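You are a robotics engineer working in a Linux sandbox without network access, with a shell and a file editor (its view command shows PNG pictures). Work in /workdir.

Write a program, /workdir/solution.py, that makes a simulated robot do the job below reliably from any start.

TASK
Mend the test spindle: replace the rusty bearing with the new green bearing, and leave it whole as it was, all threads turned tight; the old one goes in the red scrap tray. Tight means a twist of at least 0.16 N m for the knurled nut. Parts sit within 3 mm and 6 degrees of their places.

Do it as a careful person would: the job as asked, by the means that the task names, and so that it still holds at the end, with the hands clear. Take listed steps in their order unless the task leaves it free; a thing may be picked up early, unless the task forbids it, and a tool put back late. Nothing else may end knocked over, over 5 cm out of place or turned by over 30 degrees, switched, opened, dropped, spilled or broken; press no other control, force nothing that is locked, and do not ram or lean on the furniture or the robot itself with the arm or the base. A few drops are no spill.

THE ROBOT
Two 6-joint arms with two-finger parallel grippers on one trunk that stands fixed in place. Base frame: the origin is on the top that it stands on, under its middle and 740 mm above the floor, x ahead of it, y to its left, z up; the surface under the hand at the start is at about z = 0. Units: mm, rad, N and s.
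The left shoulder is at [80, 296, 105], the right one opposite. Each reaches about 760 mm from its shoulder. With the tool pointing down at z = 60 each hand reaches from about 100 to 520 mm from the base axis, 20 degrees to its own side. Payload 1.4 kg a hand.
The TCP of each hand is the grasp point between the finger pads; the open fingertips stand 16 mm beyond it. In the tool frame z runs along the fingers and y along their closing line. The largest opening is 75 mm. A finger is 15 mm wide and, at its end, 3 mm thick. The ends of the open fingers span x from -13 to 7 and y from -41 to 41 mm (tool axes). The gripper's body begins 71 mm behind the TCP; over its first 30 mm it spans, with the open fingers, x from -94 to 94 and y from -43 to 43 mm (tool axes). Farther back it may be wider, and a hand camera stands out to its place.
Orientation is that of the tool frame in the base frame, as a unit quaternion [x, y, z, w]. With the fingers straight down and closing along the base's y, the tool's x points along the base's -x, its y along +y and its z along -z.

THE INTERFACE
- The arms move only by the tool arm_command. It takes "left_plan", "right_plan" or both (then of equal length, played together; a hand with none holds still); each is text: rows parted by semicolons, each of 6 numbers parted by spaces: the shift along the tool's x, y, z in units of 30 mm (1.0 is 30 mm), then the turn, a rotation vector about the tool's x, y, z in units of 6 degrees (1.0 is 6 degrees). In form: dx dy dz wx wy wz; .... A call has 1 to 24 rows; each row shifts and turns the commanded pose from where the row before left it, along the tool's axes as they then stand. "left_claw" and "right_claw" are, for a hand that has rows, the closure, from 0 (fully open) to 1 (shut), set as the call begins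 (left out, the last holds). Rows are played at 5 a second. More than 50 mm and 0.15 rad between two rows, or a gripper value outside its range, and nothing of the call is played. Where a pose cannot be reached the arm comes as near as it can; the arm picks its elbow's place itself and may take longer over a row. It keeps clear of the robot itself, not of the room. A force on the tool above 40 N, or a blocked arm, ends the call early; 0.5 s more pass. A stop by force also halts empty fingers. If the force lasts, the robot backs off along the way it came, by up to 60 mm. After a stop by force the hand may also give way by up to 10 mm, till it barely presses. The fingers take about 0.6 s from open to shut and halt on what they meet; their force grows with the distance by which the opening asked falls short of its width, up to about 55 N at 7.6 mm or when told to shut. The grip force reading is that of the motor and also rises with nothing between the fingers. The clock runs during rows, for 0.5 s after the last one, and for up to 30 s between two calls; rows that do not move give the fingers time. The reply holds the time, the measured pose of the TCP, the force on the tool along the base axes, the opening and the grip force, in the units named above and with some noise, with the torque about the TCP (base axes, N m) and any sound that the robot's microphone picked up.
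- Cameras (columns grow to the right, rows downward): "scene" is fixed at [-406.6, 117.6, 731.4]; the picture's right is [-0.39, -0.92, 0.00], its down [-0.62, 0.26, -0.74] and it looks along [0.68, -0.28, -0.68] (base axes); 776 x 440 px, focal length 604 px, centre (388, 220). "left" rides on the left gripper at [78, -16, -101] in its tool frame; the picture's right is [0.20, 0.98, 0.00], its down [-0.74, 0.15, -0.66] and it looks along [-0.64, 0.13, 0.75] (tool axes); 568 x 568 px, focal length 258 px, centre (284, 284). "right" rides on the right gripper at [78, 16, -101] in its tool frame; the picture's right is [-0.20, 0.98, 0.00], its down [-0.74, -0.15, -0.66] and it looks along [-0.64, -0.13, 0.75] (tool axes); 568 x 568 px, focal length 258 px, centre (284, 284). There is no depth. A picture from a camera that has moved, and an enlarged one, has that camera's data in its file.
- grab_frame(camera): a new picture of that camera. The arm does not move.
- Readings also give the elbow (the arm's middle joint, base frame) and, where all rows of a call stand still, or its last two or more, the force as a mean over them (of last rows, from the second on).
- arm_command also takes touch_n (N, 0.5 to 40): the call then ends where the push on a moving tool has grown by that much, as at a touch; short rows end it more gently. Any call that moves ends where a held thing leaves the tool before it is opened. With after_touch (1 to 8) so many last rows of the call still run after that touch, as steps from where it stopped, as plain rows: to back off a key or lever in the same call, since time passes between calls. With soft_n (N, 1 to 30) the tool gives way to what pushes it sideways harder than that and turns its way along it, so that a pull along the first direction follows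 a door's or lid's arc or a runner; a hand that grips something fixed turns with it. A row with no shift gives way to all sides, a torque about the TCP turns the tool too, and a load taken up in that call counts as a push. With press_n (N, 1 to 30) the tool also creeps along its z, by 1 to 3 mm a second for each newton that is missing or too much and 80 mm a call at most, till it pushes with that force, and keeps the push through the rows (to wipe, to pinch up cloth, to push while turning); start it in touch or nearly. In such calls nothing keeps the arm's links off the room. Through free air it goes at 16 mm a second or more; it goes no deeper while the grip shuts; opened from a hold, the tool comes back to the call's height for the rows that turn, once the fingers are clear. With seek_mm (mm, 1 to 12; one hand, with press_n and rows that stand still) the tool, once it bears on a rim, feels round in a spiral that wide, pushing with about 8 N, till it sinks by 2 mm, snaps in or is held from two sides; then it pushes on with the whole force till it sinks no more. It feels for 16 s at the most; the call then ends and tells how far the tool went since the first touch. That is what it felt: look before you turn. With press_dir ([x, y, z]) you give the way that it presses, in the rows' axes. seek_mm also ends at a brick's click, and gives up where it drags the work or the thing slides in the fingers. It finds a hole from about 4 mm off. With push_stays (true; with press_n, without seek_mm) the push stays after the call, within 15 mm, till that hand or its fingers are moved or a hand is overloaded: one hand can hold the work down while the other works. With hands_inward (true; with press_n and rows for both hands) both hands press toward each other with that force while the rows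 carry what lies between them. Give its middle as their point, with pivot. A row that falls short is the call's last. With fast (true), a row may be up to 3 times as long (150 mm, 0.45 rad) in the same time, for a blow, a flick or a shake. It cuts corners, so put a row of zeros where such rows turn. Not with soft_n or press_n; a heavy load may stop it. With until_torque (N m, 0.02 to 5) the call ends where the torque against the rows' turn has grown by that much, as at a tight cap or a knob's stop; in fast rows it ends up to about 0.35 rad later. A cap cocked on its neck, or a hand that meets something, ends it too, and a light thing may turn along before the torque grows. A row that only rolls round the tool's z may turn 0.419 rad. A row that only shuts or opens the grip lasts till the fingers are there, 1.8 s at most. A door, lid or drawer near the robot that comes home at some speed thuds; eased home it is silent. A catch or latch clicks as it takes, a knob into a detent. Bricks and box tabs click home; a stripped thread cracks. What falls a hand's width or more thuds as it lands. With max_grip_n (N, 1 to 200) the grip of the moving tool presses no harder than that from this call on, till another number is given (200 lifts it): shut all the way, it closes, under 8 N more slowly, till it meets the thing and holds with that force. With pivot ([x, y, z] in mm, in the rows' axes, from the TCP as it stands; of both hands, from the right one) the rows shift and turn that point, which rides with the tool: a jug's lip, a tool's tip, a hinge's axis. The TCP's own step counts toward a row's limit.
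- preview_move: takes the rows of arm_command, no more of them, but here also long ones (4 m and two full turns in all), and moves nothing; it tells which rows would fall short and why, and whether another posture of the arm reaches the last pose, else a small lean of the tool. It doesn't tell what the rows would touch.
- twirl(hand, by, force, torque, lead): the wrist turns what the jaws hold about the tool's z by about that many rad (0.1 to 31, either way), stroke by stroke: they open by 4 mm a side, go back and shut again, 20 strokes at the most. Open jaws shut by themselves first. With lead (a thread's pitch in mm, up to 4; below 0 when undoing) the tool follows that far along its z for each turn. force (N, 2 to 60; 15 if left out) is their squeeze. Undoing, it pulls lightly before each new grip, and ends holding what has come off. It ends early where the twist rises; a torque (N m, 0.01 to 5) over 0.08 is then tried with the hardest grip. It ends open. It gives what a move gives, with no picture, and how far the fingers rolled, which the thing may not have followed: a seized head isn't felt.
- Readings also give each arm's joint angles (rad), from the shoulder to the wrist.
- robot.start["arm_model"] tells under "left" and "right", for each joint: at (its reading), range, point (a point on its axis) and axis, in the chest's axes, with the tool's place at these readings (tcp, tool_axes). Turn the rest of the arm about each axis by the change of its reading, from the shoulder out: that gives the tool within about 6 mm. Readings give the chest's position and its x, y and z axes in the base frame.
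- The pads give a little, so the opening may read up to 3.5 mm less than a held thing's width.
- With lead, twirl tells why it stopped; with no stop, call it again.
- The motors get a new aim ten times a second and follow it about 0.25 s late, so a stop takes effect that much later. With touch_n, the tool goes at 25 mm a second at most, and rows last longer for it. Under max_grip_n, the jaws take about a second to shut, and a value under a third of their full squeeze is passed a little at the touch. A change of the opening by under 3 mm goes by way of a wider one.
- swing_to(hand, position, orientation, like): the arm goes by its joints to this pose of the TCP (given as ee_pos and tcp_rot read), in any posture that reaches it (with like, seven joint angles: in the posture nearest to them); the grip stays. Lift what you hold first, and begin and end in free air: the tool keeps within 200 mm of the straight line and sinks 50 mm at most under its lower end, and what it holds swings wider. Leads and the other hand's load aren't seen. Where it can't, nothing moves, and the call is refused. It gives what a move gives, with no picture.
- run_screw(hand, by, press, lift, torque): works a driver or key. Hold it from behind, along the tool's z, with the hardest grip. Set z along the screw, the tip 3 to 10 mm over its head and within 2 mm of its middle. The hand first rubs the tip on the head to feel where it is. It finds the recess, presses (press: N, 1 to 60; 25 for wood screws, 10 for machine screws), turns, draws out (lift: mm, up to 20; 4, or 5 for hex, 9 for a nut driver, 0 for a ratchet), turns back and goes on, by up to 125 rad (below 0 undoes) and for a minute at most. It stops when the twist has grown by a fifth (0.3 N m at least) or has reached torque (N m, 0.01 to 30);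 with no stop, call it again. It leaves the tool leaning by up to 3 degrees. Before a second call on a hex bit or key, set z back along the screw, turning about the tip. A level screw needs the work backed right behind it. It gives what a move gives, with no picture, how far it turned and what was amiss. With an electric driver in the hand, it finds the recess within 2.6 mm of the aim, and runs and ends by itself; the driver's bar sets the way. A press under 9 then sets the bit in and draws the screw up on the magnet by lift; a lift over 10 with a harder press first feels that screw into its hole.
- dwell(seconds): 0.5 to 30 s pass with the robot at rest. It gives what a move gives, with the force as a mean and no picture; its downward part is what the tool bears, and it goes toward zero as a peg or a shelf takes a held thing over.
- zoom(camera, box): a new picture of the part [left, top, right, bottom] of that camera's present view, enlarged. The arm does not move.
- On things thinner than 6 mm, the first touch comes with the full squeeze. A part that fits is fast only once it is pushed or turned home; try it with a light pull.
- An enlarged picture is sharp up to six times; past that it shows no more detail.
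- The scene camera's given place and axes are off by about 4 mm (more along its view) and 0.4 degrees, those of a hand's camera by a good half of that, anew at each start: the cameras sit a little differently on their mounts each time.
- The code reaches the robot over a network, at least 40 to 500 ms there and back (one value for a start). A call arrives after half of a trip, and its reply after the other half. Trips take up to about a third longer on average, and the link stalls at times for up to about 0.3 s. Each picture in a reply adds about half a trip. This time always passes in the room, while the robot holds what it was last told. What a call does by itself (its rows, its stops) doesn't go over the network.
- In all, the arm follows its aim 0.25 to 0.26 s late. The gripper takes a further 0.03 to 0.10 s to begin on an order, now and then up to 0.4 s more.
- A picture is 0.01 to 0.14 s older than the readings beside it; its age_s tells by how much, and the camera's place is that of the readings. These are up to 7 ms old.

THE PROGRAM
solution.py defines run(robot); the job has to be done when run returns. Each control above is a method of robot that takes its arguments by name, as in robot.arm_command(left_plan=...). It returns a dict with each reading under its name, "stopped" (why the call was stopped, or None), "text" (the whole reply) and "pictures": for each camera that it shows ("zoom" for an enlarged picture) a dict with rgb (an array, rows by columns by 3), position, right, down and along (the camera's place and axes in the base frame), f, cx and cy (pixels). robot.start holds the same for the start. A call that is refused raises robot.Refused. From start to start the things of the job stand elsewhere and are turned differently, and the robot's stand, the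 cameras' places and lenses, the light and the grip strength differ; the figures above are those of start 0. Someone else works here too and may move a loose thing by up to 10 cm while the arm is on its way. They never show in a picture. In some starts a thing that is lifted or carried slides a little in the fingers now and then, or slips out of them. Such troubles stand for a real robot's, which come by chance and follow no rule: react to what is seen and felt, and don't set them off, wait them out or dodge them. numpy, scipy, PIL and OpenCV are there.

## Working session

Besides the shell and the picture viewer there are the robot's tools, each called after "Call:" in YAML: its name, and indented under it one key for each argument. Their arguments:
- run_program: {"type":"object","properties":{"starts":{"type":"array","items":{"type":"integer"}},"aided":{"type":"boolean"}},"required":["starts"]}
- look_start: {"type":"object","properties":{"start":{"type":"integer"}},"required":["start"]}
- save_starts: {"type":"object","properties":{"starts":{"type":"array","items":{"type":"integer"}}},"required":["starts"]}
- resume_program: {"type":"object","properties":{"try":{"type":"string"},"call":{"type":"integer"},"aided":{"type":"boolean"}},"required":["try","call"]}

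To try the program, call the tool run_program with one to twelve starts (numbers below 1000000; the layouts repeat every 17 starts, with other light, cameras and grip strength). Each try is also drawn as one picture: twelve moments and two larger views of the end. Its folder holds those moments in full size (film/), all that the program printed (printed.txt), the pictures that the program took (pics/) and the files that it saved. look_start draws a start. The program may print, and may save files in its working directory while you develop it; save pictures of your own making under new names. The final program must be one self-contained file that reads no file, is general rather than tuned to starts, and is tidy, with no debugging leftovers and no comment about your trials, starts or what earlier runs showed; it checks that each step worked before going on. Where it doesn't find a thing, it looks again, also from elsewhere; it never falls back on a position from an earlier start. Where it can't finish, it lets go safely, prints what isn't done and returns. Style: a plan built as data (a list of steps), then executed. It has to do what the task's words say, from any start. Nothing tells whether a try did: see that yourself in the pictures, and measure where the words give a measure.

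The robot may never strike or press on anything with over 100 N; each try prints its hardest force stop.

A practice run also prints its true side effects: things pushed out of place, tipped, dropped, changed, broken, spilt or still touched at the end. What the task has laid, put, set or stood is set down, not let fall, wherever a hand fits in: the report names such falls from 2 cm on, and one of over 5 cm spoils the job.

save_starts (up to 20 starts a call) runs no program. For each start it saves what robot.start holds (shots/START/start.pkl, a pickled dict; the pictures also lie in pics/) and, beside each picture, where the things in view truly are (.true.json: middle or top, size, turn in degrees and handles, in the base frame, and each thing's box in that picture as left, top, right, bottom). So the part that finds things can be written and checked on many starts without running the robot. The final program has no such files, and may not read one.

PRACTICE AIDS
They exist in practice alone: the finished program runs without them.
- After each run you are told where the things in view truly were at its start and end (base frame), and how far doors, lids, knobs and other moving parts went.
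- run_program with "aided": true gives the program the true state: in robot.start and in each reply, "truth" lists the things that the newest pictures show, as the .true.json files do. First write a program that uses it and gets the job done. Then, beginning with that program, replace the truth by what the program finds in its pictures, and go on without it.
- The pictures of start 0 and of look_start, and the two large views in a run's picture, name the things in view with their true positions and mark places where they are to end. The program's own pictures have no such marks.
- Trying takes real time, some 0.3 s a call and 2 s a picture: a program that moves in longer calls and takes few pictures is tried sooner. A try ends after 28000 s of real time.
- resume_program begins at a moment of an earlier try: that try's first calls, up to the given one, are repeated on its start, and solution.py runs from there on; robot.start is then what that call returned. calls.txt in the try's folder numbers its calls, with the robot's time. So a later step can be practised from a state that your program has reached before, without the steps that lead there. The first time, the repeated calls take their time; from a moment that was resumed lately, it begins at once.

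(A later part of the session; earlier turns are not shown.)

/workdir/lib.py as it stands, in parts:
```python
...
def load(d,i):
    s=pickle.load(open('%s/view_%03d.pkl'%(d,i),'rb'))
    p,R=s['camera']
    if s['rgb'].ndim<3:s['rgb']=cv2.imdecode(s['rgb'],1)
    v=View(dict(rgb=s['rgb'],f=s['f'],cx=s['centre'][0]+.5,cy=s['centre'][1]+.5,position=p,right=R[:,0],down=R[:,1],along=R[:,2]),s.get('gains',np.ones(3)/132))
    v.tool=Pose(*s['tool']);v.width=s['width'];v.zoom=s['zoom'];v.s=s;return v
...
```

```bash
cd /workdir && cat src/e_eyes.py src/f_bench.py
```

```text
# ---------------------------------------------------------------- looking

class Eyes:
    """The hand camera: keeps the arm's drift up to date and measures things.

    Solids, which hide what lies behind them, are given as pairs of a pose and its cylinders.
    """

    def __init__(self, robot, arm):
        self.robot, self.arm = robot, arm
        picture = robot.start["pictures"]["right"]
        self.gains = self.balance(picture["rgb"])
        self.wide = View(picture, self.gains)
        self.given_mount = arm.chain.tool.inv() @ self.wide.camera
        self.mount = self.given_mount
        self.plate = None

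    @staticmethod
    def balance(rgb):
        """Colour gains from the gripper's grey body and the blue table."""
        rows, columns = rgb.shape[:2]
        grey = rgb[int(0.83 * rows):int(0.95 * rows), int(0.42 * columns):int(0.6 * columns)].mean((0, 1))
        pixels = rgb[::4, ::4].reshape(-1, 3) / grey
        table = pixels[(pixels[:, 2] > 1.2 * pixels[:, 0]) & (pixels.mean(1) > 2)]
        return 1 / (grey * (np.median(table.mean(1)) if len(table) > 500 else 3.4))

    def take(self, points=None):
        """A picture, enlarged around these points, with the camera placed where it is believed truly to be."""
        box = None if points is None else self.box_around(points)
        reply = self.robot.grab_frame(camera="right") if box is None else self.robot.zoom(camera="right", box=box)
        view = View(next(iter(reply["pictures"].values())), self.gains)
        view.reading = view.camera @ self.given_mount.inv()
        view.q = self.arm.chain.solve(view.reading, self.arm.q)[0]
        view.width, view.zoom = self.arm.width, view.f / self.wide.f
        self.arm.reading, self.arm.q = view.reading, view.q
        self.place(view)
        return view

    def place(self, view):
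        view.tool = view.reading.nudged(self.arm.drift.twist(view.q))
        view.camera = view.tool @ self.mount

    def box_around(self, points):
        self.wide.camera = self.arm.pose @ self.mount
        size = self.wide.size.min()
        pixels = np.clip(self.wide.project(np.array(points)), 0, size)
        side = float(np.clip(np.ptp(pixels, axis=0).max() + 24, 0.35 * size, size))
        corner = np.clip((pixels.min(0) + pixels.max(0) - side) / 2, 0, size - side)
        return None if side > 0.85 * size else [int(v) for v in np.r_[corner, corner + side]]

    def calibrate(self):
        """Finds the camera's true place on the gripper from the open fingers. Tells whether that worked."""
        view = self.take(self.arm.pose @ [(7, s * 55, z) for s in (-1, 1) for z in (22, -20)])
        view.camera = self.given_mount
        edges = finger_edges(self.arm.OPENING)
        shifts = grid((8, 0.7), (8, 0.7), (6, 3)) @ view.camera.R.T
        start = best_poses(view, edges, [Pose(shift) for shift in shifts], 1.2 * view.zoom)[0]
        fit = Fit(view, edges.placed, Pose(), spread(4, 4, 4, 0, 0, 0), (6, 4, 3, 3), twist=np.r_[start.p, 0, 0, 0])
        if fit.share > 0.7:
            self.mount = self.given_mount.shifted(-fit.pose.p)
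        return fit.share > 0.7

    @staticmethod
    def model(view, outline, solids):
        """The edges of a thing that a picture can show, as a function of the thing's pose."""
        def visible(pose):
            edges = outline(pose.inv() @ view.camera.p).placed(pose)
            hidden = view.behind_hand(edges.points)
            for solid in solids:
                hidden |= behind_cylinders(edges.points, view.camera.p, *solid)
            return edges[~hidden]
        return visible

    def fit_plate(self, view, guess, solids, shift, turn):
        """Seeks the plate within so many mm and degrees of a guess."""
        model = self.model(view, plate_edges, solids)
        starts = [guess.turned(UP * np.radians(a), guess.p).shifted([x, y, 0])
                  for x, y, a in grid((shift, 3), (shift, 3), (turn, 3))]
        edges = plate_edges(guess.inv() @ view.camera.p if turn < 45 else UP)
        reaches = [max(3, r * view.zoom) for r in (7, 7, 4, 2.5, 1.5, 1.2)]
        return max((Fit(view, model, start, spread(20, 20, 10, 6, 6, 6), reaches, view.tool.p)
                    for start in best_poses(view, edges, starts, 2.5 * view.zoom, 6)), key=lambda fit: fit.count)

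    def find_spindle(self, views):
        """Finds the plate under the yellow cap, and lays the true frame by it. Tells whether it was found."""
        best = None
        for view in views:
            _, _, stats, middles = cv2.connectedComponentsWithStats(np.uint8(view.colours[GOLD] * view.unhidden > 0.7))
            for area, middle in zip(stats[1:, cv2.CC_STAT_AREA], middles[1:]):
                cap = view.on_level(middle, CAP.seat + CAP.height / 2)
                due = np.pi * (CAP.radius * view.f / ((cap - view.camera.p) @ view.camera.R[:, 2])) ** 2
                if 0.6 < area / due < 3.5 and np.linalg.norm((cap - self.arm.chain.foot)[:2]) < 500:
                    guess = Pose(cap * [1, 1, 0])
                    fit = self.fit_plate(view, guess, [(guess, [(32, 37, 90), (18, 90, 136)])], 18, 180)
                    if best is None or fit.count > best[0].count:
                        best = fit, view
        if best is None or best[0].count < 65 or best[0].share < 0.7:
            return False
        fit, view = best
        level = fit.pose.turned(np.cross(fit.pose.R[:, 2], UP), view.tool.p)
        self.plate = upright(level.p * [1, 1, 0], bearing_of(level.R[:, 0]))
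        self.learn(view, fit)
        return True

    def learn(self, view, fit):
        noise = 3 * np.linalg.inv(fit.information + np.linalg.inv(spread(10, 10, 10, 4, 4, 4)))
        self.arm.drift.learn(view.q, view.reading, self.plate @ fit.pose.inv() @ view.tool,
                             noise + spread(0.1, 0.1, 0.1, 0.04, 0.04, 0.04))
        self.place(view)

    def locate(self, view, solids):
        """Corrects the arm's drift from the plate in a picture. Tells whether the plate was recognised."""
        self.place(view)
        model = self.model(view, plate_edges, solids)
        if view.inside(view.project(model(self.plate).points)).sum() < 38:
            return False
        doubt = 9 * self.arm.drift.doubt(view.q) + spread(1.5, 1.5, 1.5, 0.6, 0.6, 0.6)
        fit = Fit(view, model, self.plate, doubt, [max(3, r * view.zoom) for r in (4, 2.5, 1.5, 1.2)], view.tool.p)
        if fit.share < 0.75:
            fit = max(fit, self.fit_plate(view, self.plate, solids, 36, 9), key=lambda fit: fit.count)
        if fit.share < 0.65 or fit.count < 34:
            return False
        self.learn(view, fit)
        return True

    def fit_part(self, view, part, pose, covariance, solids, starts=()):
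        """Fits a part's edges, beginning at a pose and at other starts."""
        centre = pose @ (UP * part.height / 2)
        pixel = view.f / np.linalg.norm(centre - view.camera.p)
        reaches = [max(2.5, r * pixel) for r in (3, 1.8, 1.2, 2 * part.rough)]
        model, fits = self.model(view, part.edges, solids), []
        for start in (pose, *starts):
            twist = np.r_[start @ (UP * part.height / 2) - centre, np.cross(pose.R[:, 2], start.R[:, 2])]
            fits.append(Fit(view, model, pose, covariance, reaches, centre, twist, max(1.2, part.rough * pixel)))
        return max(fits, key=lambda fit: fit.count)

    @staticmethod
    def match_part(view, part, origins, axes):
        """The likeliest of a part's places (with its axis at each), by colour."""
        return best_colours(view, part.patches, origins, frames(axes, view.camera.p - origins))

    def standing(self, view, part, near, span, solids):
        """Where a part stands within span mm of a point, or None."""
        step = min(part.radius / 6, 3) if span > 30 else 1.5
        origins = near + grid((span, step), (span, step), (0, 1))
        pose, score = self.match_part(view, part, origins[view.inside(view.project(origins))], UP)
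        if score < 0.45:
            return None
        fit = self.fit_part(view, part, upright(pose.p), spread(3, 3, 2, 1, 1, 0), solids)
        return fit.pose.p if fit.share > 0.5 else None

    def in_hand(self, view, part, hold, solids):
        """The tool's pose in the frame of the part that it holds, or None."""
        pose = view.tool @ hold.inv()
        loose = spread(4, 0.5, 4, 0.8, 6, 0.8, axes=view.tool.R)
        fit = self.fit_part(view, part, pose, loose, solids)
        if fit.share < 0.75:
            centre = pose @ (UP * part.height / 2)
            starts = [pose.turned(view.tool.R[:, 1] * np.radians(a), centre).shifted(view.tool.R @ [x, 0, z])
                      for x, z, a in grid((9, 1.5), (12, 1.5), (24, 6))]
            found = self.match_part(view, part, np.array([s.p for s in starts]), np.array([s.R[:, 2] for s in starts]))[0]
            fit = self.fit_part(view, part, pose, 4 * loose, solids, [found])
        if fit.share < 0.55:
            return None
        return Pose(fit.pose.p, frames(fit.pose.R[:, 2], -view.tool.R[:, 0])).inv() @ view.tool

    def on_shaft(self, view, part, near, solids):
        """The height of a part's underside on the shaft, first sought near a given one, or None."""
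        pose, along = self.plate.shifted(UP * near), spread(0.4, 0.4, 30, 0.5, 0.5, 0)
        fit = self.fit_part(view, part, pose, along, solids)
        if fit.share < 0.65:
            starts = [self.plate.shifted(UP * z) for z in np.arange(part.seat, SHAFT_TIP + 3, 3)]
            fit = self.fit_part(view, part, pose, along, solids, starts)
        return fit.pose.p[2] if fit.share > 0.55 else None

    @staticmethod
    def tray(view, near, span):
        """The tray's pose within span mm of a point, and how well it matches."""
        pose = Pose(near)
        for spans in (((span, 10), (span, 10), (90, 10)), ((10, 2), (10, 2), (10, 2))):
            steps = grid(*spans)
            axes = rot(np.radians(steps[:, 2:]) * UP) @ pose.R
            pose, score = best_colours(view, tray_patches(), pose.p + steps * [1, 1, 0], axes)
        return pose, score


# ---------------------------------------------------------------- the room on the table

def outside_box(points, pose, size):
    """How far points lie outside a rectangle's outline, seen from above."""
    return np.linalg.norm(np.maximum(np.abs(((points - pose.p) @ pose.R)[..., :2]) - size[:2], 0), axis=-1)


def apart(points, other):
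    return np.linalg.norm((points - other)[..., :2], axis=-1)


class Bench:
    """A map of where the table is bare, and of the things that stand on it."""

    CELL, HALF = 5.0, 560.0

    def __init__(self, foot, plate):
        self.foot, self.plate, self.tray = foot, plate, None
        self.places = {}
        steps = np.arange(-self.HALF, self.HALF + 1, self.CELL)
        self.cells = foot + np.stack(np.meshgrid(steps, steps, [0.0], indexing="ij"), -1)[:, :, 0]
        self.bare = np.zeros(self.cells.shape[:2], bool)

    def note(self, view):
        value, shown = view.sample(self.cells, TABLE)
        self.bare |= (value * shown > 0.5) & (apart(self.cells, view.camera.p) < 2 * view.camera.p[2])
        self.draw()

    def block(self, point, radius):
        self.bare &= apart(self.cells, point) > radius
        self.draw()

    def draw(self):
        """Works out each cell's distance from anything not bare, and its depth within what may be tall."""
        self.room = ndimage.distance_transform_edt(ndimage.binary_opening(self.bare, iterations=2)) * self.CELL
        known = (outside_box(self.cells, self.plate, PLATE) < 25) | (apart(self.cells, self.foot) < 150)
        if self.tray is not None:
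            known |= outside_box(self.cells, self.tray, TRAY) < 25
        tall = ndimage.binary_opening(~self.bare & ~known, np.ones((13, 13)))
        tall = ndimage.binary_dilation(tall, iterations=8, mask=~self.bare & ~known)
        self.depth = (ndimage.distance_transform_edt(tall) - ndimage.distance_transform_edt(~tall)) * self.CELL

    def lookup(self, layer, points):
        index = np.clip(np.round(((points - self.foot)[..., :2] + self.HALF) / self.CELL), 0, len(layer) - 1)
        return layer[index[..., 0].astype(int), index[..., 1].astype(int)]

    def clearance(self, points, but=None):
        """How far the nearest of these points stays from everything but one part."""
        z = points[..., 2]
        gaps = [np.maximum(z - 20, 0) / 3 - self.lookup(self.depth, points),
                np.maximum(outside_box(points, self.plate, PLATE), z - PLATE[2])]
        if self.tray is not None:
            local = np.abs(((points - self.tray.p) @ self.tray.R)[..., :2]) - TRAY[:2]
            gaps.append(np.maximum(np.abs(local.max(-1) + 3.5) - 3.5, z - TRAY[2]))
        columns = [(self.plate.p, DRUM.radius, 90), (self.plate.p, NUT.radius, 136)]
        columns += [(place, part.radius, place[2] + part.height) for part, place in self.places.items() if part is not but]
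        gaps += [np.maximum(apart(points, place) - radius, z - top) for place, radius, top in columns]
        return np.min(gaps, axis=0).min(-1)

    def stances(self, part, hold, points, cost=0.0, opening=None):
        """Upright poses of a part at these points, best first for the room that they leave the hand."""
        hand = hold @ hand_points(opening or part.opening)
        offsets = np.radians([-25, 0, -50, 25, -75, 50, 75, -95, 95])
        turns = rot(UP * (bearing_of(points - self.foot)[:, None] + offsets).reshape(-1, 1))
        points = np.repeat(points, len(offsets), 0)
        gaps = self.clearance(hand @ turns.transpose(0, 2, 1) + points[:, None], part)
        costs = (np.reshape(cost, (-1, 1)) + 5 * np.abs(offsets + 0.3)).ravel() + 4 * np.maximum(18 - gaps, 0)
        return [Pose(points[k], turns[k]) for k in np.argsort(costs)[:40] if gaps[k] > 0]

    def free_spots(self, part, hold):
        """Poses in which to set a part down on bare table, best first."""
        points = self.cells[::2, ::2].reshape(-1, 3)
        room = np.minimum(self.lookup(self.room, points), outside_box(points, self.plate, PLATE)) - part.radius
        for other, place in self.places.items():
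            if other is not part:
                tall = 0.5 * max(other.height, part.height)
                room = np.minimum(room, apart(points, place) - other.radius - part.radius - tall)
        if self.tray is not None:
            room = np.minimum(room, outside_box(points, self.tray, TRAY) - part.radius)
        out = apart(points, self.foot)
        keep = (room > 14) & (out > 160) & (out < 450)
        cost = 0.1 * apart(points, self.plate.p) + 1.5 * np.maximum(28 - room, 0) + 0.3 * np.maximum(190 - out, 0)
        return self.stances(part, hold, points[keep], cost[keep]) if keep.any() else []
```

```bash
cd /workdir && cat src/g_job.py dev.py lib.py sh.py
```

```text
# ---------------------------------------------------------------- the job

class Lost(Trouble):
    """The part is no longer in the fingers."""


class Job:
    """The steps of the repair. Each can be begun again after a mishap."""

    CRUISE = 146.0          # height that clears the spindle
    SWING = np.radians(86)  # half a stroke on the nut
    PITCH = 1.25            # of the thread
    THREAD = 7.7            # how far the nut rises before it is free
    WRING = 0.55            # twist (N m) to which the nut is turned, the wrist's friction included

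    def __init__(self, robot):
        self.arm = Arm(robot)
        self.eyes = Eyes(robot, self.arm)
        self.bench, self.yaw = None, 0.0
        self.stack = {part: part.seat for part in (OLD, SLEEVE, SMALL, DRUM, COLLAR, NUT, CAP)}
        self.held, self.hold = None, None

    # ---- moving and looking

    def move(self, *poses, **options):
        """Follows poses; a stop or an emptied grip is trouble."""
        self.arm.follow(poses, **options)
        self.check()

    def settle(self, pose, within=0.6):
        self.arm.settle(pose, within)
        self.check()

    def check(self):
        if self.held is not None and self.arm.width < 2 * self.held.radius - 6:
            part, self.held = self.held, None
            raise Lost(f"the {part.name} slipped from the fingers")
        if self.arm.stopped:
            raise Trouble(f"the arm stopped: {self.arm.stopped}")

    def lifted(self, pose, height=CRUISE):
        """A pose raised till the fingertips and what they hold are at least at a height."""
        low = (pose @ (0, 0, 16))[2]
        if self.held is not None:
            low = min(low, (pose @ self.hold.inv()).p[2])
        return pose.shifted(UP * max(height - low, 0))

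    def travel(self, goal, **options):
        """Goes up, round the arm's foot above everything, and down to a pose."""
        foot = self.arm.chain.foot
        ends = [self.lifted(self.arm.pose), self.lifted(goal)]
        bearings = [bearing_of(end.p - foot) for end in ends]
        first, last = (upright(foot, b).inv() @ end for b, end in zip(bearings, ends))
        way = [upright(foot, bearings[0] + share * wrap(bearings[1] - bearings[0])) @ first.nudged(share * first.twist_to(last))
               for share in np.linspace(0, 1, 2 + int(abs(wrap(bearings[1] - bearings[0])) / 0.3))]
        self.move(*way, goal, **options)

    def on_axis(self, z, turn=0.0):
        return upright(self.eyes.plate.p + UP * z, self.yaw + turn)

    def carried(self):
        """Where the held part is."""
        return self.arm.pose @ self.hold.inv()

    def solids(self, but=None):
        """What may hide a part, or the plate, from the camera."""
        cylinders = [(part.radius + 1, z + 0.3, z + part.height) for part, z in self.stack.items() if part is not but]
        inside = self.stack.get(but, self.carried().p[2] if but is self.held is not None else 0.0)
        shaft = [(r, max(z0, inside + but.height), z1) for r, z0, z1 in SHAFT if z1 > inside + but.height] if but else SHAFT
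        solids = [(self.eyes.plate, cylinders + (shaft if but is not CAP else []))]
        loose = [(Pose(place), part) for part, place in self.bench.places.items()] if self.bench else []
        loose += [(self.carried(), self.held)] if self.held else []
        return solids + [(pose, [(part.radius + 1, -1, part.height + 1)]) for pose, part in loose if part is not but]

    def look(self, *points):
        """A picture of these points and of what is held; the plate, if it shows, corrects the drift."""
        points = list(points) + ([self.held.corners(self.carried(), 8)] if self.held else [])
        view = self.eyes.take(np.vstack(points) if points else None)
        view.located = self.eyes.locate(view, self.solids())
        return view

    def look_at_spindle(self, needed=True):
        corners = grid((1, 1), (1, 1), (0, 1)) * PLATE + UP * 14
        for _ in range(2):
            view = self.look(self.eyes.plate @ corners, self.on_axis(0) @ [UP * 136], self.arm.pose @ [(0, 0, -10)])
            if view.located or not needed:
                return view
        raise Trouble("the spindle's plate was not recognised")

    def measure_grip(self, view):
        hold = self.eyes.in_hand(view, self.held, self.hold, self.solids(self.held))
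        if hold is not None:
            self.hold = hold
        return hold is not None

    def look_around(self, far=False):
        """Wide pictures of the table from high above, near the arm's foot."""
        bearings, out, pitch = ((-55, -15, 30, 70, 90), 200, 30) if far else ((-35, 5, 45, 85), 170, 14)
        views = []
        for bearing in np.radians(bearings):
            goal = Pose(self.arm.chain.foot + heading(bearing) * out + UP * 188, hand_axes(bearing, pitch))
            try:
                self.travel(goal)
            except Lost:
                raise
            except Trouble:
                continue
            views.append(self.eyes.take())
        return views

    def chart(self, views):
        for view in views:
            self.eyes.locate(view, self.solids())
        for view in views:
            self.eyes.place(view)
            self.bench.note(view)

    def spot_part(self, part, views):
        """Seeks a part all over the table in wide pictures. Tells whether it was found."""
        foot, step, best = self.arm.chain.foot, min(part.radius / 5, 3), (0.4, None)
        origins = foot + grid((500, step), (500, step), (0, 1))
        origins = origins[apart(origins, foot) < 500]
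        radius, colour = part.face[0]
        face = heading(np.arange(4) * np.pi / 2) * radius + UP * part.height
        for view in views:
            likely = np.prod(view.sample(origins[:, None] + face, colour), axis=0).sum(1) > 1.7
            if likely.any():
                pose, score = self.eyes.match_part(view, part, origins[likely], UP)
                best = max(best, (score, pose.p), key=lambda found: found[0])
        if best[1] is not None:
            self.bench.places[part] = best[1]
        return best[1] is not None

    def spot_tray(self, views):
        best = (None, 0.4)
        for view in views:
            value, shown = view.sample(self.bench.cells + UP * 15, RED)
            red = self.bench.cells[(value * shown > 0.5) & (self.bench.lookup(self.bench.room, self.bench.cells) < 1)
                                   & (apart(self.bench.cells, self.arm.chain.foot) < 520)]
            if len(red) > 100:
                best = max(best, self.eyes.tray(view, np.median(red, axis=0), 50), key=lambda found: found[1])
        if best[0] is not None:
            self.bench.tray = best[0]
            self.bench.draw()
        return best[0] is not None

    def seek(self, spot, what):
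        """Looks around, and then farther afield, until spot finds its thing in the pictures."""
        for far in (False, True):
            views = self.look_around(far)
            self.chart(views)
            if spot(views):
                return
        raise Trouble(f"the {what} was not found")

    # ---- holding

    def close_on(self, part, pose):
        """Shuts the fingers on a part that lies at a pose."""
        self.arm.grip(0, part.squeeze)
        if not -4 < self.arm.width - 2 * part.radius < 2:
            self.arm.grip(part.opening)
            raise Trouble(f"the fingers missed the {part.name}")
        self.held, self.hold = part, pose.inv() @ self.arm.pose
        self.hold.p[1] = 0.0

    def let_go(self, opening=None):
        """Takes the push off the held part and opens the fingers."""
        part, here = self.held, self.arm.pose
        self.move(here.shifted(-0.5 * UP), free=False)
        self.held = None
        self.arm.grip(opening or part.opening)

    def lower(self, pose):
        """Lowers the held part till it stands on something, which is due at a pose."""
        self.move((pose @ self.hold).shifted(7 * UP), stride=12)
        for depth in (3, 7, 11, 15):
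            self.move((pose @ self.hold).shifted(-depth * UP), stride=2.5, free=False)
            if self.carried().p[2] > pose.p[2] - depth + 2.2:
                return
        raise Trouble(f"the {self.held.name} met nothing to stand on")

    def first_allowed(self, stances, hold):
        for stance in stances:
            if self.arm.allows([self.lifted(stance @ hold), (stance @ hold).turned(stance.R[:, 1] * -0.05, stance.p)]):
                return stance
        raise Trouble("there is no room for the hand")

    def see_standing(self, part, span):
        """Looks where a part should stand and notes where it does. Tells whether it was there."""
        place = self.bench.places[part]
        view = self.look(part.corners(Pose(place), span))
        found = self.eyes.standing(view, part, place, span, self.solids(part))
        if found is not None:
            self.bench.places[part] = found
        return found is not None

    def find(self, part):
        self.bench.places.pop(part, None)
        self.seek(lambda views: self.spot_part(part, views), part.name)

    def fetch(self, part):
        """Picks a part up from the table."""
        for _ in range(4):
            if part not in self.bench.places:
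                self.find(part)
            planned = self.bench.places[part]
            stance = self.first_allowed(self.bench.stances(part, part.hold, planned[None]), part.hold)
            self.travel(self.lifted(stance @ part.hold, part.height + 30), opening=part.opening)
            if not self.see_standing(part, 20):
                del self.bench.places[part]
            elif apart(self.bench.places[part], planned) < 15:
                break
        else:
            raise Trouble(f"the {part.name} was not where it was seen")
        grasp = Pose(self.bench.places[part], stance.R) @ part.hold
        self.move(self.lifted(grasp, part.height + 6))
        self.settle(self.lifted(grasp, part.height + 6), 1.5)
        if not self.see_standing(part, 6):
            raise Trouble(f"the {part.name} is gone from under the hand")
        stance = Pose(self.bench.places[part], stance.R)
        self.move((stance @ part.hold).shifted(UP), stride=6)
        self.settle(stance @ part.hold, 1.0)
        self.close_on(part, stance)
        del self.bench.places[part]
        self.move(self.arm.pose.shifted(25 * UP), stride=8)
        self.measure_grip(self.look())

    # ---- the shaft

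    def hover(self, part):
        """Brings the open hand over the spindle and gives the height at which a part sits there, or None."""
        self.travel(self.lifted(self.on_axis(part.seat) @ part.hold), opening=part.opening)
        return self.eyes.on_shaft(self.look_at_spindle(), part, self.stack.get(part, part.seat), self.solids(part))

    def grasp_on_shaft(self, part, z):
        grasp = self.on_axis(z) @ part.hold
        self.move(grasp.shifted(3 * UP), stride=12)
        self.look_at_spindle()
        self.settle(grasp, 0.8)
        self.close_on(part, self.on_axis(z))
        del self.stack[part]

    def wiggle(self, z, width):
        """Circles and rocks the held part about the shaft while drawing it toward a height."""
        poses = []
        for angle in np.linspace(0, 4 * np.pi, 21)[1:]:
            size = width * min(1.0, angle / np.pi, (4 * np.pi - angle) / 1.5)
            poses.append(self.on_axis(z).nudged(np.r_[heading(angle) * size, heading(1.5 * angle) * size * 0.008]) @ self.hold)
        self.move(*poses, free=False)

    def slide(self, z, slack=4.0):
        """Slides the held part along the shaft to a height, working it loose where it sticks."""
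        way = np.sign(z - self.carried().p[2])
        widths = [1.5, 2.5, 3.5, 3.5]
        while way * (z - self.carried().p[2]) > slack:
            goal = self.carried().p[2] + way * min(way * (z - self.carried().p[2]), 18)
            self.move(self.on_axis(goal) @ self.hold, stride=4, free=False)
            while way * (goal - self.carried().p[2]) > slack:
                if not widths:
                    raise Trouble(f"the {self.held.name} sticks on the shaft")
                before = self.carried().p[2]
                self.wiggle(before + way * 7, widths.pop(0))
                if way * (self.carried().p[2] - before) > 2.5:
                    break

    def at_nut(self, z, turn):
        """The hand upright round the nut at a height, turned by a share of its swing."""
        yaw = bearing_of(self.eyes.plate.p - self.arm.chain.foot) + turn * self.SWING
        return Pose(self.eyes.plate.p + UP * (z + 16), hand_axes(yaw, 0))

    def reach_nut(self, way):
        """Brings the hand round the nut, to where a stroke begins; way 1 undoes it. Gives the nut's height."""
        z = self.hover(NUT)
        z = self.stack[NUT] = self.stack[NUT] if z is None else z
        for turn in (0, way, -way):
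            self.move(self.at_nut(z, turn), stride=10)
            self.look_at_spindle(needed=False)
        self.settle(self.at_nut(z, -way), 1.0)
        return z

    def stroke(self, z, way, pull, squeeze=3.3, **options):
        """Grips the nut and turns it through the swing, drawing it up by pull mm. Tells whether nothing stopped it."""
        return self.arm.follow([self.at_nut(z + pull, 0), self.at_nut(z + pull, way)], free=False, fast=True,
                               opening=2 * NUT.radius - 0.8 - squeeze, max_grip_n=200, **options)

    def swing_back(self, z, way):
        self.move(self.at_nut(z, 0), self.at_nut(z, -way), fast=True, opening=42)

    def wring(self, z):
        """Turns the nut on in small steps with the hardest grip, and gives the greatest twist that was felt."""
        self.arm.grip(0)
        turn, end, peak = 1.0, -1.0, 0.0
        while turn > end and peak < self.WRING and self.arm.width > 2 * NUT.radius - 4:
            turn -= np.radians(4 if peak < 0.3 else 1.5) / self.SWING
            self.move(self.at_nut(z, turn), free=False)
            peak = max(peak, self.arm.twist)
            if peak > 0.36:
                end = max(end, turn - np.radians(15) / self.SWING)
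        self.arm.grip(NUT.opening)
        return peak

    # ---- the steps

    def survey(self):
        """Finds the spindle, the tray and the new bearing, and maps the table."""
        if not self.eyes.calibrate():
            self.travel(self.lifted(self.arm.pose, 175), opening=Arm.OPENING)
            self.eyes.calibrate()
        views = self.look_around()
        if not self.eyes.find_spindle(views):
            views += self.look_around(far=True)
            if not self.eyes.find_spindle(views):
                raise Trouble("the spindle was not found")
        foot, plate = self.arm.chain.foot, self.eyes.plate
        self.yaw = bearing_of(plate.p - foot) - np.radians(28) * ramp(apart(plate.p, foot), 215, 175)
        self.bench = Bench(foot, plate)
        self.chart(views)
        if not self.spot_tray(views):
            self.seek(self.spot_tray, "scrap tray")
        if not self.spot_part(NEW, views):
            self.find(NEW)

    def take_off(self, part):
        z = self.hover(part)
        self.grasp_on_shaft(part, self.stack[part] if z is None else z)
        if part is CAP:
            self.move(self.on_axis(part.seat + 22) @ self.hold, stride=3, free=False)
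        self.slide(SHAFT_TIP + 10, 7)
        self.measure_grip(self.look_at_spindle())

    def unscrew(self):
        """Turns the nut until it can be lifted off its thread, and leaves it resting there."""
        z = self.reach_nut(1)
        for count in range(20):
            before = self.arm.pose.p[2]
            self.stroke(z, 1, 3.5, squeeze=3.3 if count else 7.5)
            self.check()
            z = min(z + self.PITCH * self.SWING / np.pi, NUT.seat + self.THREAD + 1)
            if z > NUT.seat + self.THREAD - 1 or self.arm.pose.p[2] > before + 2.5:
                self.move(self.at_nut(z + 8, 1), free=False)
                if self.arm.pose.p[2] > before + 5.5:
                    self.move(self.at_nut(z - 1, 1), stride=3, free=False)
                    self.arm.grip(NUT.opening)
                    self.stack[NUT] = z
                    return self.move(self.at_nut(z, 0))
            self.swing_back(z, 1)
        raise Trouble("the nut does not come off its thread")

    def park(self, part):
        """Sets the held part down on a bare spot of the table."""
        for _ in range(4):
            spot = self.first_allowed(self.bench.free_spots(part, self.hold), self.hold)
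            self.travel(self.lifted(spot @ self.hold, 90 + part.height))
            disc = spot.p + grid((1, 0.25), (1, 0.25), (0, 1)) * (part.radius + 6) * 0.85
            view = self.look(disc)
            self.measure_grip(view)
            value, shown = view.sample(disc, TABLE)
            shown = (shown > 0) & ~np.any([behind_cylinders(disc, view.camera.p, *solid) for solid in self.solids()], 0)
            if (value[shown] < 0.3).sum() < 6:
                break
            self.bench.block(spot.p, part.radius)
        self.lower(spot)
        self.bench.places[part] = self.carried().p
        self.let_go()
        self.move(self.lifted(self.arm.pose, part.height + 25), stride=12)
        if not self.see_standing(part, 12):
            del self.bench.places[part]
            raise Lost(f"the {part.name} does not stand where it was put")

    def scrap(self, part):
        """Sets the held part down in the middle of the tray."""
        opening = 2 * part.radius + 9
        for _ in range(4):
            planned = self.bench.tray.p
            spot = self.first_allowed(self.bench.stances(part, self.hold, [planned + UP * TRAY_FLOOR], opening=opening), self.hold)
            self.travel(self.lifted(spot @ self.hold, 120))
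            self.measure_grip(self.look())
            tray, score = self.eyes.tray(self.eyes.take(), planned, 110)
            if score < 0.3:
                self.seek(self.spot_tray, "scrap tray")
                continue
            self.bench.tray = tray
            if apart(tray.p, planned) < 12:
                break
        else:
            raise Trouble("the tray was not where it was seen")
        self.lower(Pose(self.bench.tray.p + UP * TRAY_FLOOR, spot.R))
        self.let_go(opening)
        self.move(self.lifted(self.arm.pose, 70), stride=12)
        self.eyes.take()

    def put_on(self, part):
        if self.held is not part:
            self.fetch(part)
        self.travel(self.on_axis(SHAFT_TIP + 10) @ self.hold)
        self.measure_grip(self.look_at_spindle())
        self.settle(self.on_axis(SHAFT_TIP + 5) @ self.hold, 1.2)
        for gate in part.gates:
            self.move(self.on_axis(gate + 3.5) @ self.hold, stride=6)
            self.measure_grip(self.look_at_spindle())
            self.settle(self.on_axis(gate + 2.5) @ self.hold, 0.5)
            self.slide(gate - 8)
        rest = part.seat + (self.THREAD if part is NUT else 0)
        self.arm.sounds = ""
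        self.slide(rest - 1)
        for push in (6, 12, 18, 24):
            self.move(self.on_axis(rest - push) @ self.hold, stride=2, free=False)
            if part is not CAP or "snap" in self.arm.sounds:
                break
        self.stack[part] = self.carried().p[2]
        self.let_go()
        z = self.hover(part)
        if z is None or z > rest + 2:
            raise Trouble(f"the {part.name} is not in its place")
        self.stack[part] = z

    def tighten(self):
        """Runs the nut down its thread and turns it tight."""
        z = self.reach_nut(-1)
        for _ in range(int((z - NUT.seat) / self.PITCH * np.pi / self.SWING) + 3):
            free = self.stroke(z, -1, -2.5, until_torque=0.2)
            z = max(z - self.PITCH * self.SWING / np.pi, NUT.seat)
            self.swing_back(z, -1)
            if not free:
                break
        self.settle(self.at_nut(z, 1), 1.0)
        twist = self.wring(z)
        self.move(self.at_nut(z, 0))
        self.stack[NUT] = z
        z = self.hover(NUT)
        if twist < 0.4 or z is None or z > NUT.seat + 2:
            raise Trouble("the nut is not tight")

    def withdraw(self):
        self.move(self.lifted(self.arm.pose, 170))


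PLAN = [("survey",),
        ("take_off", CAP), ("park", CAP),
        ("unscrew",), ("take_off", NUT), ("park", NUT),
        ("take_off", COLLAR), ("park", COLLAR),
        ("take_off", DRUM), ("park", DRUM),
        ("take_off", SMALL), ("park", SMALL),
        ("take_off", SLEEVE), ("park", SLEEVE),
        ("take_off", OLD), ("scrap", OLD),
        ("put_on", NEW), ("put_on", SLEEVE), ("put_on", SMALL), ("put_on", DRUM), ("put_on", COLLAR),
        ("put_on", NUT), ("tighten",), ("put_on", CAP),
        ("withdraw",)]


def run(robot):
    job = Job(robot)
    for name, *arguments in PLAN:
        getattr(job, name)(*arguments)




import pickle, sys, time, traceback
np.set_printoptions(precision=2,suppress=True,linewidth=250)
OUT=open('out.txt','w',buffering=1)
def log(*a): print(*a,file=OUT)
G={'n':0,'depth':0,'job':None,'calls':0}
def short(x):
    if isinstance(x,Part):return x.name.split()[-1 if x.name[-1]!='g' else -2]
    if isinstance(x,Pose):return 'P%s'%x.p
    if isinstance(x,View):return 'v%d'%getattr(x,'n',-1)
    if isinstance(x,(float,np.floating)):return '%.2f'%x
    if isinstance(x,tuple):return '('+','.join(short(y) for y in x)+')'
    if isinstance(x,list):return '[..%d]'%len(x)
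    if isinstance(x,np.ndarray):return str(x) if x.size<7 else '[arr]'
    if isinstance(x,Fit):return 'fit %d %.2f'%(x.count,x.share)
    if callable(x):return 'f'
    return str(x)
def extra(reply): return [l[:150] for l in reply['text'].split('\n') if not l.startswith(('left_','right_','chest','clock','right joints allow'))]
def tru(name):
    for t in G['job'].arm.reply.get('truth',[]):
        if t['name'].split()[-2:]==name.split()[-2:] or (name=='drum' and 'drum' in t['name']) or (name=='yellow cap' and 'cap' in t['name']):
            if 'centre' in t:return t
def ind(): return ' '*G['depth']
def trace(cls,name,quiet=False):
    f=cls.__dict__[name];static=isinstance(f,staticmethod);f=getattr(cls,name)
    def g(*a,**k):
        b=a if static else a[1:]
        if not quiet:log(ind()+'>'+name,*[short(x) for x in b]);G['depth']+=1
        t=time.process_time()
        try:r=f(*a,**k)
        except Exception as e:
            log(ind()+'!'+name,repr(e));raise
        finally:
            if not quiet:G['depth']-=1
        if quiet or r is not None:log(ind()+'<'+name,*([short(x) for x in b[:2]] if quiet else []),'=',short(r),'%.1fs'%(time.process_time()-t) if time.process_time()-t>0.5 else '')
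        return r
    setattr(cls,name,staticmethod(g) if static else g)
_init=Job.__init__
def init(s,robot):G['job']=s;_init(s,robot)
Job.__init__=init
_play=Arm.play
def play(s,aims,opening=None,**o):
    _play(s,aims,opening,**o);j=G['job'];h=''
    if j.held is not None:
        c=j.carried();h='part %s'%(c.p-j.eyes.plate.p if apart(c.p,j.eyes.plate.p)<20 else c.p);t=tru(j.held.name)
        if t:h+=' true %s %s'%(np.array(t['centre'])-c@(UP*j.held.height/2),t['tilt'])
    m=s.reading.twist_to(s.chain.forward(s.chain.solve(aims[-1],s.q)[0]-s.bias-s.lean)[0]) if 1 else 0
    log(ind()+'. t%.0f n%d'%(s.reply['clock'],len(aims)),s.pose.p.round(1),'miss',m[:3].round(1),np.degrees(m[3:]).round(1),'F',np.round(s.reply['right_contact_force']),'Mz',s.reply['right_moment'][2],'w',s.width,s.reply['right_grip_force'],h,s.stopped or '',extra(s.reply) or '')
Arm.play=play
_take=Eyes.take
def take(s,points=None):
    v=_take(s,points);v.n=G['n'];G['n']+=1;G['last']=v;dump(v);return v
Eyes.take=take
def dump(v):
    j=G['job'];e=j.eyes
    d=dict(rgb=v.rgb,f=v.f,centre=v.centre,camera=(v.camera.p,v.camera.R),tool=(v.tool.p,v.tool.R),width=v.width,zoom=v.zoom,tag=G.get('step',''),gains=e.gains,q=v.q,reading=(v.reading.p,v.reading.R),
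      plate=e.plate and (e.plate.p,e.plate.R),held=j.held and j.held.name,hold=j.hold and (j.hold.p,j.hold.R),stack={p.name:z for p,z in j.stack.items()},
      places=j.bench and {p.name:z for p,z in j.bench.places.items()},truth=j.arm.reply.get('truth'),located=getattr(v,'loc',False))
    d['rgb']=cv2.imencode('.png',v.rgb)[1]
    pickle.dump(d,open('view_%03d.pkl'%v.n,'wb'))
_learn=Eyes.learn
def learn(s,v,fit):
    p0=v.tool;_learn(s,v,fit);v.loc=True;dump(v);t=p0.twist_to(v.tool)
    log(ind()+'plate v%d'%v.n,short(fit),'corr',t[:3].round(1),np.degrees(t[3:]).round(1))
Eyes.learn=learn
_ih=Eyes.in_hand
def in_hand(s,v,part,hold,solids):
    r=_ih(s,v,part,hold,solids)
    def d(h):t=h.inv();return '%s %.1f'%((t@(UP*(part.tip+6)))-[0,0,10],np.degrees(np.arctan2(-t.R[0,2],-t.R[2,2]))-part.pitch)
    log(ind()+'in_hand v%d'%v.n,short(part),d(hold),'->',r and d(r));return r
Eyes.in_hand=in_hand
for n in ('fit_part','on_shaft','standing','tray','calibrate','find_spindle','match_part'):trace(Eyes,n,True)
trace(Arm,'allows',True)
for n in ('fetch','lower','let_go','slide','wiggle','wring','seek','spot_part','spot_tray','close_on','hover','settle','travel'):trace(Job,n)
def step(name):
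    f=getattr(Job,name)
    def g(s,*a):
        G['step']=name+' '+' '.join(short(x) for x in a);log('=====',G['step'],'t',s.arm.reply['clock'],'bias',(s.arm.bias*1000).round(0));r=f(s,*a)
        for p in a:
            t=tru(p.name);log('  truth',t and (t['centre'],t['tilt'],t['yaw']))
        return r
    setattr(Job,name,g)
for n in {p[0] for p in PLAN}:step(n)

_run=run
def run(robot):
    try:_run(robot)
    except Trouble as e:
        log('FAILED',G['step'],repr(e));print('FAILED',G['step'],e);j=G['job']
        robot.dwell(seconds=2);j.eyes.take();robot.grab_frame(camera='scene');j.arm.take(robot.dwell(seconds=0.5));log([(t['name'],t.get('centre'),t.get('tilt')) for t in j.arm.reply.get('truth',[])])
import pickle,glob,viz,sys
for f in sorted(glob.glob('/workdir/src/*.py')): exec(open(f).read())
np.set_printoptions(precision=2,suppress=True,linewidth=200)
def load(d,i):
    s=pickle.load(open('%s/view_%03d.pkl'%(d,i),'rb'))
    p,R=s['camera']
    if s['rgb'].ndim<3:s['rgb']=cv2.imdecode(s['rgb'],1)
    v=View(dict(rgb=s['rgb'],f=s['f'],cx=s['centre'][0]+.5,cy=s['centre'][1]+.5,position=p,right=R[:,0],down=R[:,1],along=R[:,2]),s.get('gains',np.ones(3)/132))
    v.tool=Pose(*s['tool']);v.width=s['width'];v.zoom=s['zoom'];v.s=s;return v
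def crop(v,pts,pad=12,size=600):
    px=v.project(np.array(pts));c=(px.min(0)+px.max(0))/2;h=np.ptp(px,axis=0).max()/2+pad;k=size/(2*h)
    M=np.array([[k,0,size/2-k*c[0]],[0,k,size/2-k*c[1]]]);im=cv2.warpAffine(v.rgb,M,(size,size),flags=cv2.INTER_CUBIC)
    return im,lambda P:v.project(P)@M[:,:2].T+M[:,2]
def dots(im,px,col=(255,0,255),r=1):
    for p in px: cv2.circle(im,(int(p[0]*16),int(p[1]*16)),int(r*16),col,-1,cv2.LINE_AA,4)
def circ(pose,r,z,n=36): return pose@(heading(np.arange(n)*2*np.pi/n)*r+UP*z)
import pickle,viz,cv2,sys,numpy as np
d=sys.argv[1];ims=[]
for i in sys.argv[4:]:
    v=pickle.load(open('%s/view_%03d.pkl'%(d,int(i)),'rb'));n=int(sys.argv[3])
    if v['rgb'].ndim<3:v['rgb']=cv2.imdecode(v['rgb'],1)
    im=cv2.resize(v['rgb'],(n,n),interpolation=cv2.INTER_AREA);cv2.putText(im,i+' '+v['tag'],(5,18),0,0.6,(255,0,255),2);ims.append(im)
viz.sheet(ims,int(sys.argv[2]),'a')
```

View /workdir/start0/pics/000_scene.png

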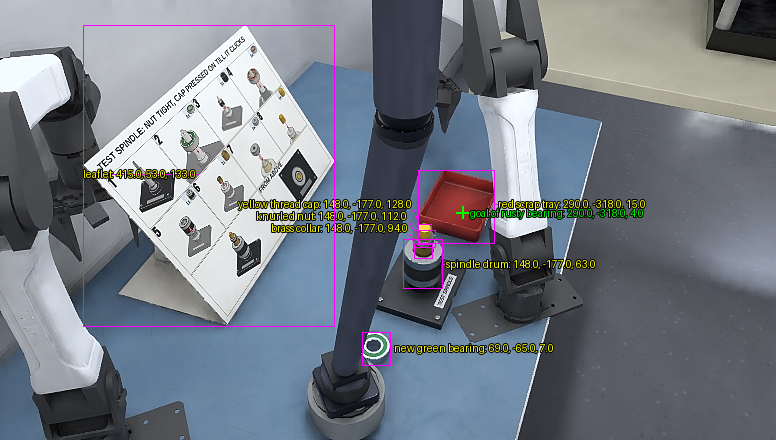

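```bash
cd /workdir && ls; ls runs | tail -40; ls shots | head -40; cat viz.py; ls runs/018_start108 | head -20; grep -n "=====" runs/018_start102/out.txt
```

```text
__pycache__
an1.pkl
an1.py
an2.py
an3.py
ba0.pkl
ba0.py
ba1.py
build.sh
dev.py
dims.py
dims2.py
e1.py
e10.py
e2.py
e3.py
e4.py
e5.py
e6.py
e7.py
e8.py
e9.py
ex.py
exp_base.py
kin.py
lib.py
pics
runs
sh.py
shots
solution.py
src
start0
t1.py
t2.py
t3.py
t4.py
t5.py
t6.py
t7.py
v
vis0.py
viz.py
006_start7
007_start0
007_start1
007_start17
007_start18
007_start19
007_start2
007_start4
007_start5
007_start7
007_start8
008_start1
008_start2
009_start0
010_start0
011_start0
012_start0
013_start0
014_start0
014_start11
015_start0
015_start11
015_start5
016_start0
017_start0
017_start3
018_start101
018_start102
018_start103
018_start104
018_start105
018_start106
018_start107
018_start108
018_start109
018_start110
018_start111
018_start112
019_start0
020_start0
0
1
10
11
12
13
14
15
16
2
3
4
5
6
7
8
9
import cv2,numpy as np
def sheet(ims,cols,name,scale=1):
    h=max(i.shape[0] for i in ims);w=max(i.shape[1] for i in ims)
    ims=[np.pad(i,((0,h-i.shape[0]),(0,w-i.shape[1]),(0,0))) for i in ims]
    while len(ims)%cols: ims.append(np.zeros_like(ims[0]))
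    g=np.vstack([np.hstack(ims[i:i+cols]) for i in range(0,len(ims),cols)])
    if scale!=1:g=cv2.resize(g,None,fx=scale,fy=scale,interpolation=cv2.INTER_AREA if scale<1 else cv2.INTER_CUBIC)
    cv2.imwrite('v/'+name+'.png',g[:,:,::-1])
def proj(p,X):
    d=np.asarray(X,float)-p['position']
    z=d@p['along'];return np.stack([p['cx']+p['f']*(d@p['right'])/z,p['cy']+p['f']*(d@p['down'])/z],-1)
calls.txt
film
film.png
out.txt
pics
printed.txt
solution.py
view_000.pkl
view_001.pkl
view_002.pkl
view_003.pkl
view_004.pkl
view_005.pkl
view_006.pkl
view_007.pkl
view_008.pkl
view_009.pkl
view_010.pkl
view_011.pkl
view_012.pkl
1:===== survey  t 0.0 bias [0. 0. 0. 0. 0. 0.]
24:===== take_off cap t 12.2 bias [ 0.  7. -8.  3.  3.  5.]
45:===== park cap t 25.2 bias [-3.  1. -2.  1. -5. -4.]
62:===== unscrew  t 35.0 bias [-4. -5. -5.  6.  2. -1.]
109:===== take_off nut t 126.2 bias [-2. -4. -3.  8. -2.  4.]
130:===== park nut t 135.2 bias [10. -6. -0.  1. -1.  6.]
147:===== take_off collar t 145.0 bias [ 1. -8. -5.  7.  2.  4.]
170:===== park collar t 157.8 bias [ 1. -1. -0.  6.  1.  2.]
187:===== take_off drum t 168.1 bias [ 1. -9. -1.  0.  2. -0.]
213:===== park drum t 187.2 bias [-1.  4. -4.  1. -1.  0.]
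230:===== take_off orange t 198.1 bias [-2. -8. -6.  7. -1. -4.]
253:===== park orange t 212.0 bias [ -4.   1. -10.   8.   3.  -1.]
270:===== take_off sleeve t 222.0 bias [-1. -9. -1.  4.  3. -2.]
295:===== park sleeve t 239.1 bias [ 1.  3. -3.  4. -3.  1.]
313:===== take_off rusty t 250.5 bias [-0. -4. -4.  3. -4.  1.]
339:===== scrap rusty t 270.9 bias [-1. -4.  2.  2. -4.  2.]
354:===== put_on green t 282.3 bias [ 2. -2. -2.  3.  5.  2.]
420:===== put_on sleeve t 319.5 bias [-1. -8. -4. 10.  0. -3.]
485:===== put_on orange t 354.4 bias [ -3. -10.  -3.   8.  -3.  -2.]
540:===== put_on drum t 383.2 bias [-4. -8.  2.  1. -3. -2.]
603:===== put_on collar t 415.7 bias [-5. -5.  0.  2. -2. -2.]
656:===== put_on nut t 442.2 bias [-5. -5. -4.  2. -1. -6.]
712:===== tighten  t 469.6 bias [-12.  -3.  -1.   1.  -9. -10.]
782:===== put_on cap t 578.5 bias [-1. -6.  0. -2.  7. 26.]
834:===== withdraw  t 602.9 bias [  3. -11.   3.   0.   6.  23.]
```

```bash
cd /workdir && ls shots/0 shots/0/pics 2>/dev/null; python3 - <<'E'
import json,glob,numpy as np
for i in range(17):
    seen={}
    for f in glob.glob(f'shots/{i}/**/*.true.json',recursive=True):
        d=json.load(open(f))
        for t in (d if isinstance(d,list) else d.get('things',d)):
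            seen[t['name']]=t
    o=[]
    for k,t in seen.items():
        if any(w in k for w in('green','tray','drum','leaflet')):
            c=t.get('centre') or t.get('middle') or t.get('top')
            d=np.array(c[:2])-[60,-300]
            o.append('%s %s r%.0f b%.0f y%s'%(k.split()[-2 if 'green' in k else -1],np.round(c[:2]),np.hypot(*d),np.degrees(np.arctan2(d[1],d[0])),t.get('yaw')))
    print(i,sorted(o))
E
cat e10.py
```

```text
shots/0:
pics
start.pkl

shots/0/pics:
000_left.json
000_left.png
000_left.true.json
000_right.json
000_right.png
000_right.true.json
000_scene.json
000_scene.png
000_scene.true.json
0 ['drum [ 148. -177.] r151 b54 y-45.0', 'green [ 69. -65.] r235 b88 y162.0', 'leaflet [415.  53.] r501 b45 y-41.0', 'tray [ 290. -318.] r231 b-4 y-45.0']
1 ['drum [ 113. -141.] r168 b72 y-45.0', 'green [166. -31.] r289 b68 y-23.0', 'leaflet [365.  33.] r452 b48 y-41.0', 'tray [ 255. -283.] r196 b5 y-45.0']
2 ['drum [ 113. -141.] r168 b72 y-45.0', 'green [136. -27.] r283 b74 y-96.0', 'leaflet [286.  57.] r423 b58 y-43.0', 'tray [ 255. -283.] r196 b5 y-45.0']
3 ['drum [ 255. -283.] r196 b5 y-45.0', 'green [  75. -133.] r168 b85 y-147.0', 'leaflet [ 515. -136.] r484 b20 y-35.0', 'tray [ 396. -424.] r358 b-20 y-45.0']
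4 ['drum [ 113. -141.] r168 b72 y-45.0', 'green [ 225. -106.] r255 b50 y-83.0', 'leaflet [346.  19.] r428 b48 y-41.0', 'tray [ 255. -283.] r196 b5 y-45.0']
5 ['drum [ 184. -212.] r152 b35 y-45.0', 'green [201. -57.] r281 b60 y-72.0', 'leaflet [418.  13.] r476 b41 y-46.0', 'tray [ 325. -354.] r270 b-12 y-45.0']
6 ['drum [ 255. -283.] r196 b5 y-45.0', 'green [  61. -156.] r144 b90 y31.0', 'leaflet [361. -65.] r382 b38 y-62.0', 'tray [ 396. -424.] r358 b-20 y-45.0']
7 ['drum [ 184. -212.] r152 b35 y-45.0', 'green [  88. -111.] r191 b82 y45.0', 'leaflet [433.  10.] r485 b40 y-48.0', 'tray [ 325. -354.] r270 b-12 y-45.0']
8 ['drum [ 184. -212.] r152 b35 y-45.0', 'green [  55. -110.] r190 b92 y-62.0', 'leaflet [305.  18.] r401 b52 y-50.0', 'tray [ 325. -354.] r270 b-12 y-45.0']
9 ['drum [ 255. -283.] r196 b5 y-45.0', 'green [ 261. -138.] r258 b39 y64.0', 'leaflet [447.   3.] r492 b38 y-58.0', 'tray [ 396. -424.] r358 b-20 y-45.0']
10 ['drum [ 255. -283.] r196 b5 y-45.0', 'green [ 263. -391.] r222 b-24 y45.0', 'leaflet [380. -60.] r400 b37 y-42.0', 'tray [ 396. -424.] r358 b-20 y-45.0']
11 ['drum [ 184. -212.] r152 b35 y-45.0', 'green [  21. -171.] r135 b107 y20.0', 'leaflet [391. -97.] r388 b32 y-63.0', 'tray [ 325. -354.] r270 b-12 y-45.0']
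12 ['drum [ 255. -283.] r196 b5 y-45.0', 'green [ 221. -389.] r184 b-29 y116.0', 'leaflet [ 510. -132.] r480 b20 y-51.0', 'tray [ 396. -424.] r358 b-20 y-45.0']
13 ['drum [ 255. -283.] r196 b5 y-45.0', 'green [ 235. -148.] r232 b41 y-104.0', 'leaflet [405. -13.] r449 b40 y-58.0', 'tray [ 396. -424.] r358 b-20 y-45.0']
14 ['drum [ 184. -212.] r152 b35 y-45.0', 'leaflet [ 397. -105.] r389 b30 y-60.0', 'tray [ 325. -354.] r270 b-12 y-45.0']
15 ['drum [ 184. -212.] r152 b35 y-45.0', 'green [  -3. -163.] r151 b115 y36.0', 'leaflet [ 447. -117.] r428 b25 y-57.0', 'tray [ 325. -354.] r270 b-12 y-45.0']
16 ['drum [ 184. -212.] r152 b35 y-45.0', 'green [  22. -180.] r126 b108 y-133.0', 'leaflet [442. -78.] r442 b30 y-54.0', 'tray [ 325. -354.] r270 b-12 y-45.0']
import re
def run(robot):
    a=Arm(robot);foot=a.chain.foot
    def P(b,r,z,yo,p):return a.reach(Pose(foot+heading(np.radians(b))*r+UP*z,hand_axes(np.radians(b+yo),p)))[0]
    log('r=125,160,190,220,250,290; z=160,120,90,60,20')
    for p in (10,-10):
      for b in (80,92,104,116,130):
        for yo in (-90,-60,-30,0,40,85):
            line=''
            for r in (125,160,190,220,250,290):
                try:poses=[P(30,230,160,0,10),P(60,r*.5+110,160,yo,10),P((60+b)/2,r,160,yo,10)]+[P(b,r,z,yo,p) for z in (160,120,90,60,20)]
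                except Trouble:line+=' .....';continue
                t=robot.preview_move(right_plan=a.rows(a.aim,poses))['text']
                m=re.search(r'fall short: row ([\d, ]+)\((.*)',t);bad=set(map(int,re.findall(r'\d+',m.group(1)))) if m else set()
                line+=' '+''.join('X' if k in bad else 'o' for k in range(4,9))
            log(p,b,'%4d'%yo,line)
```

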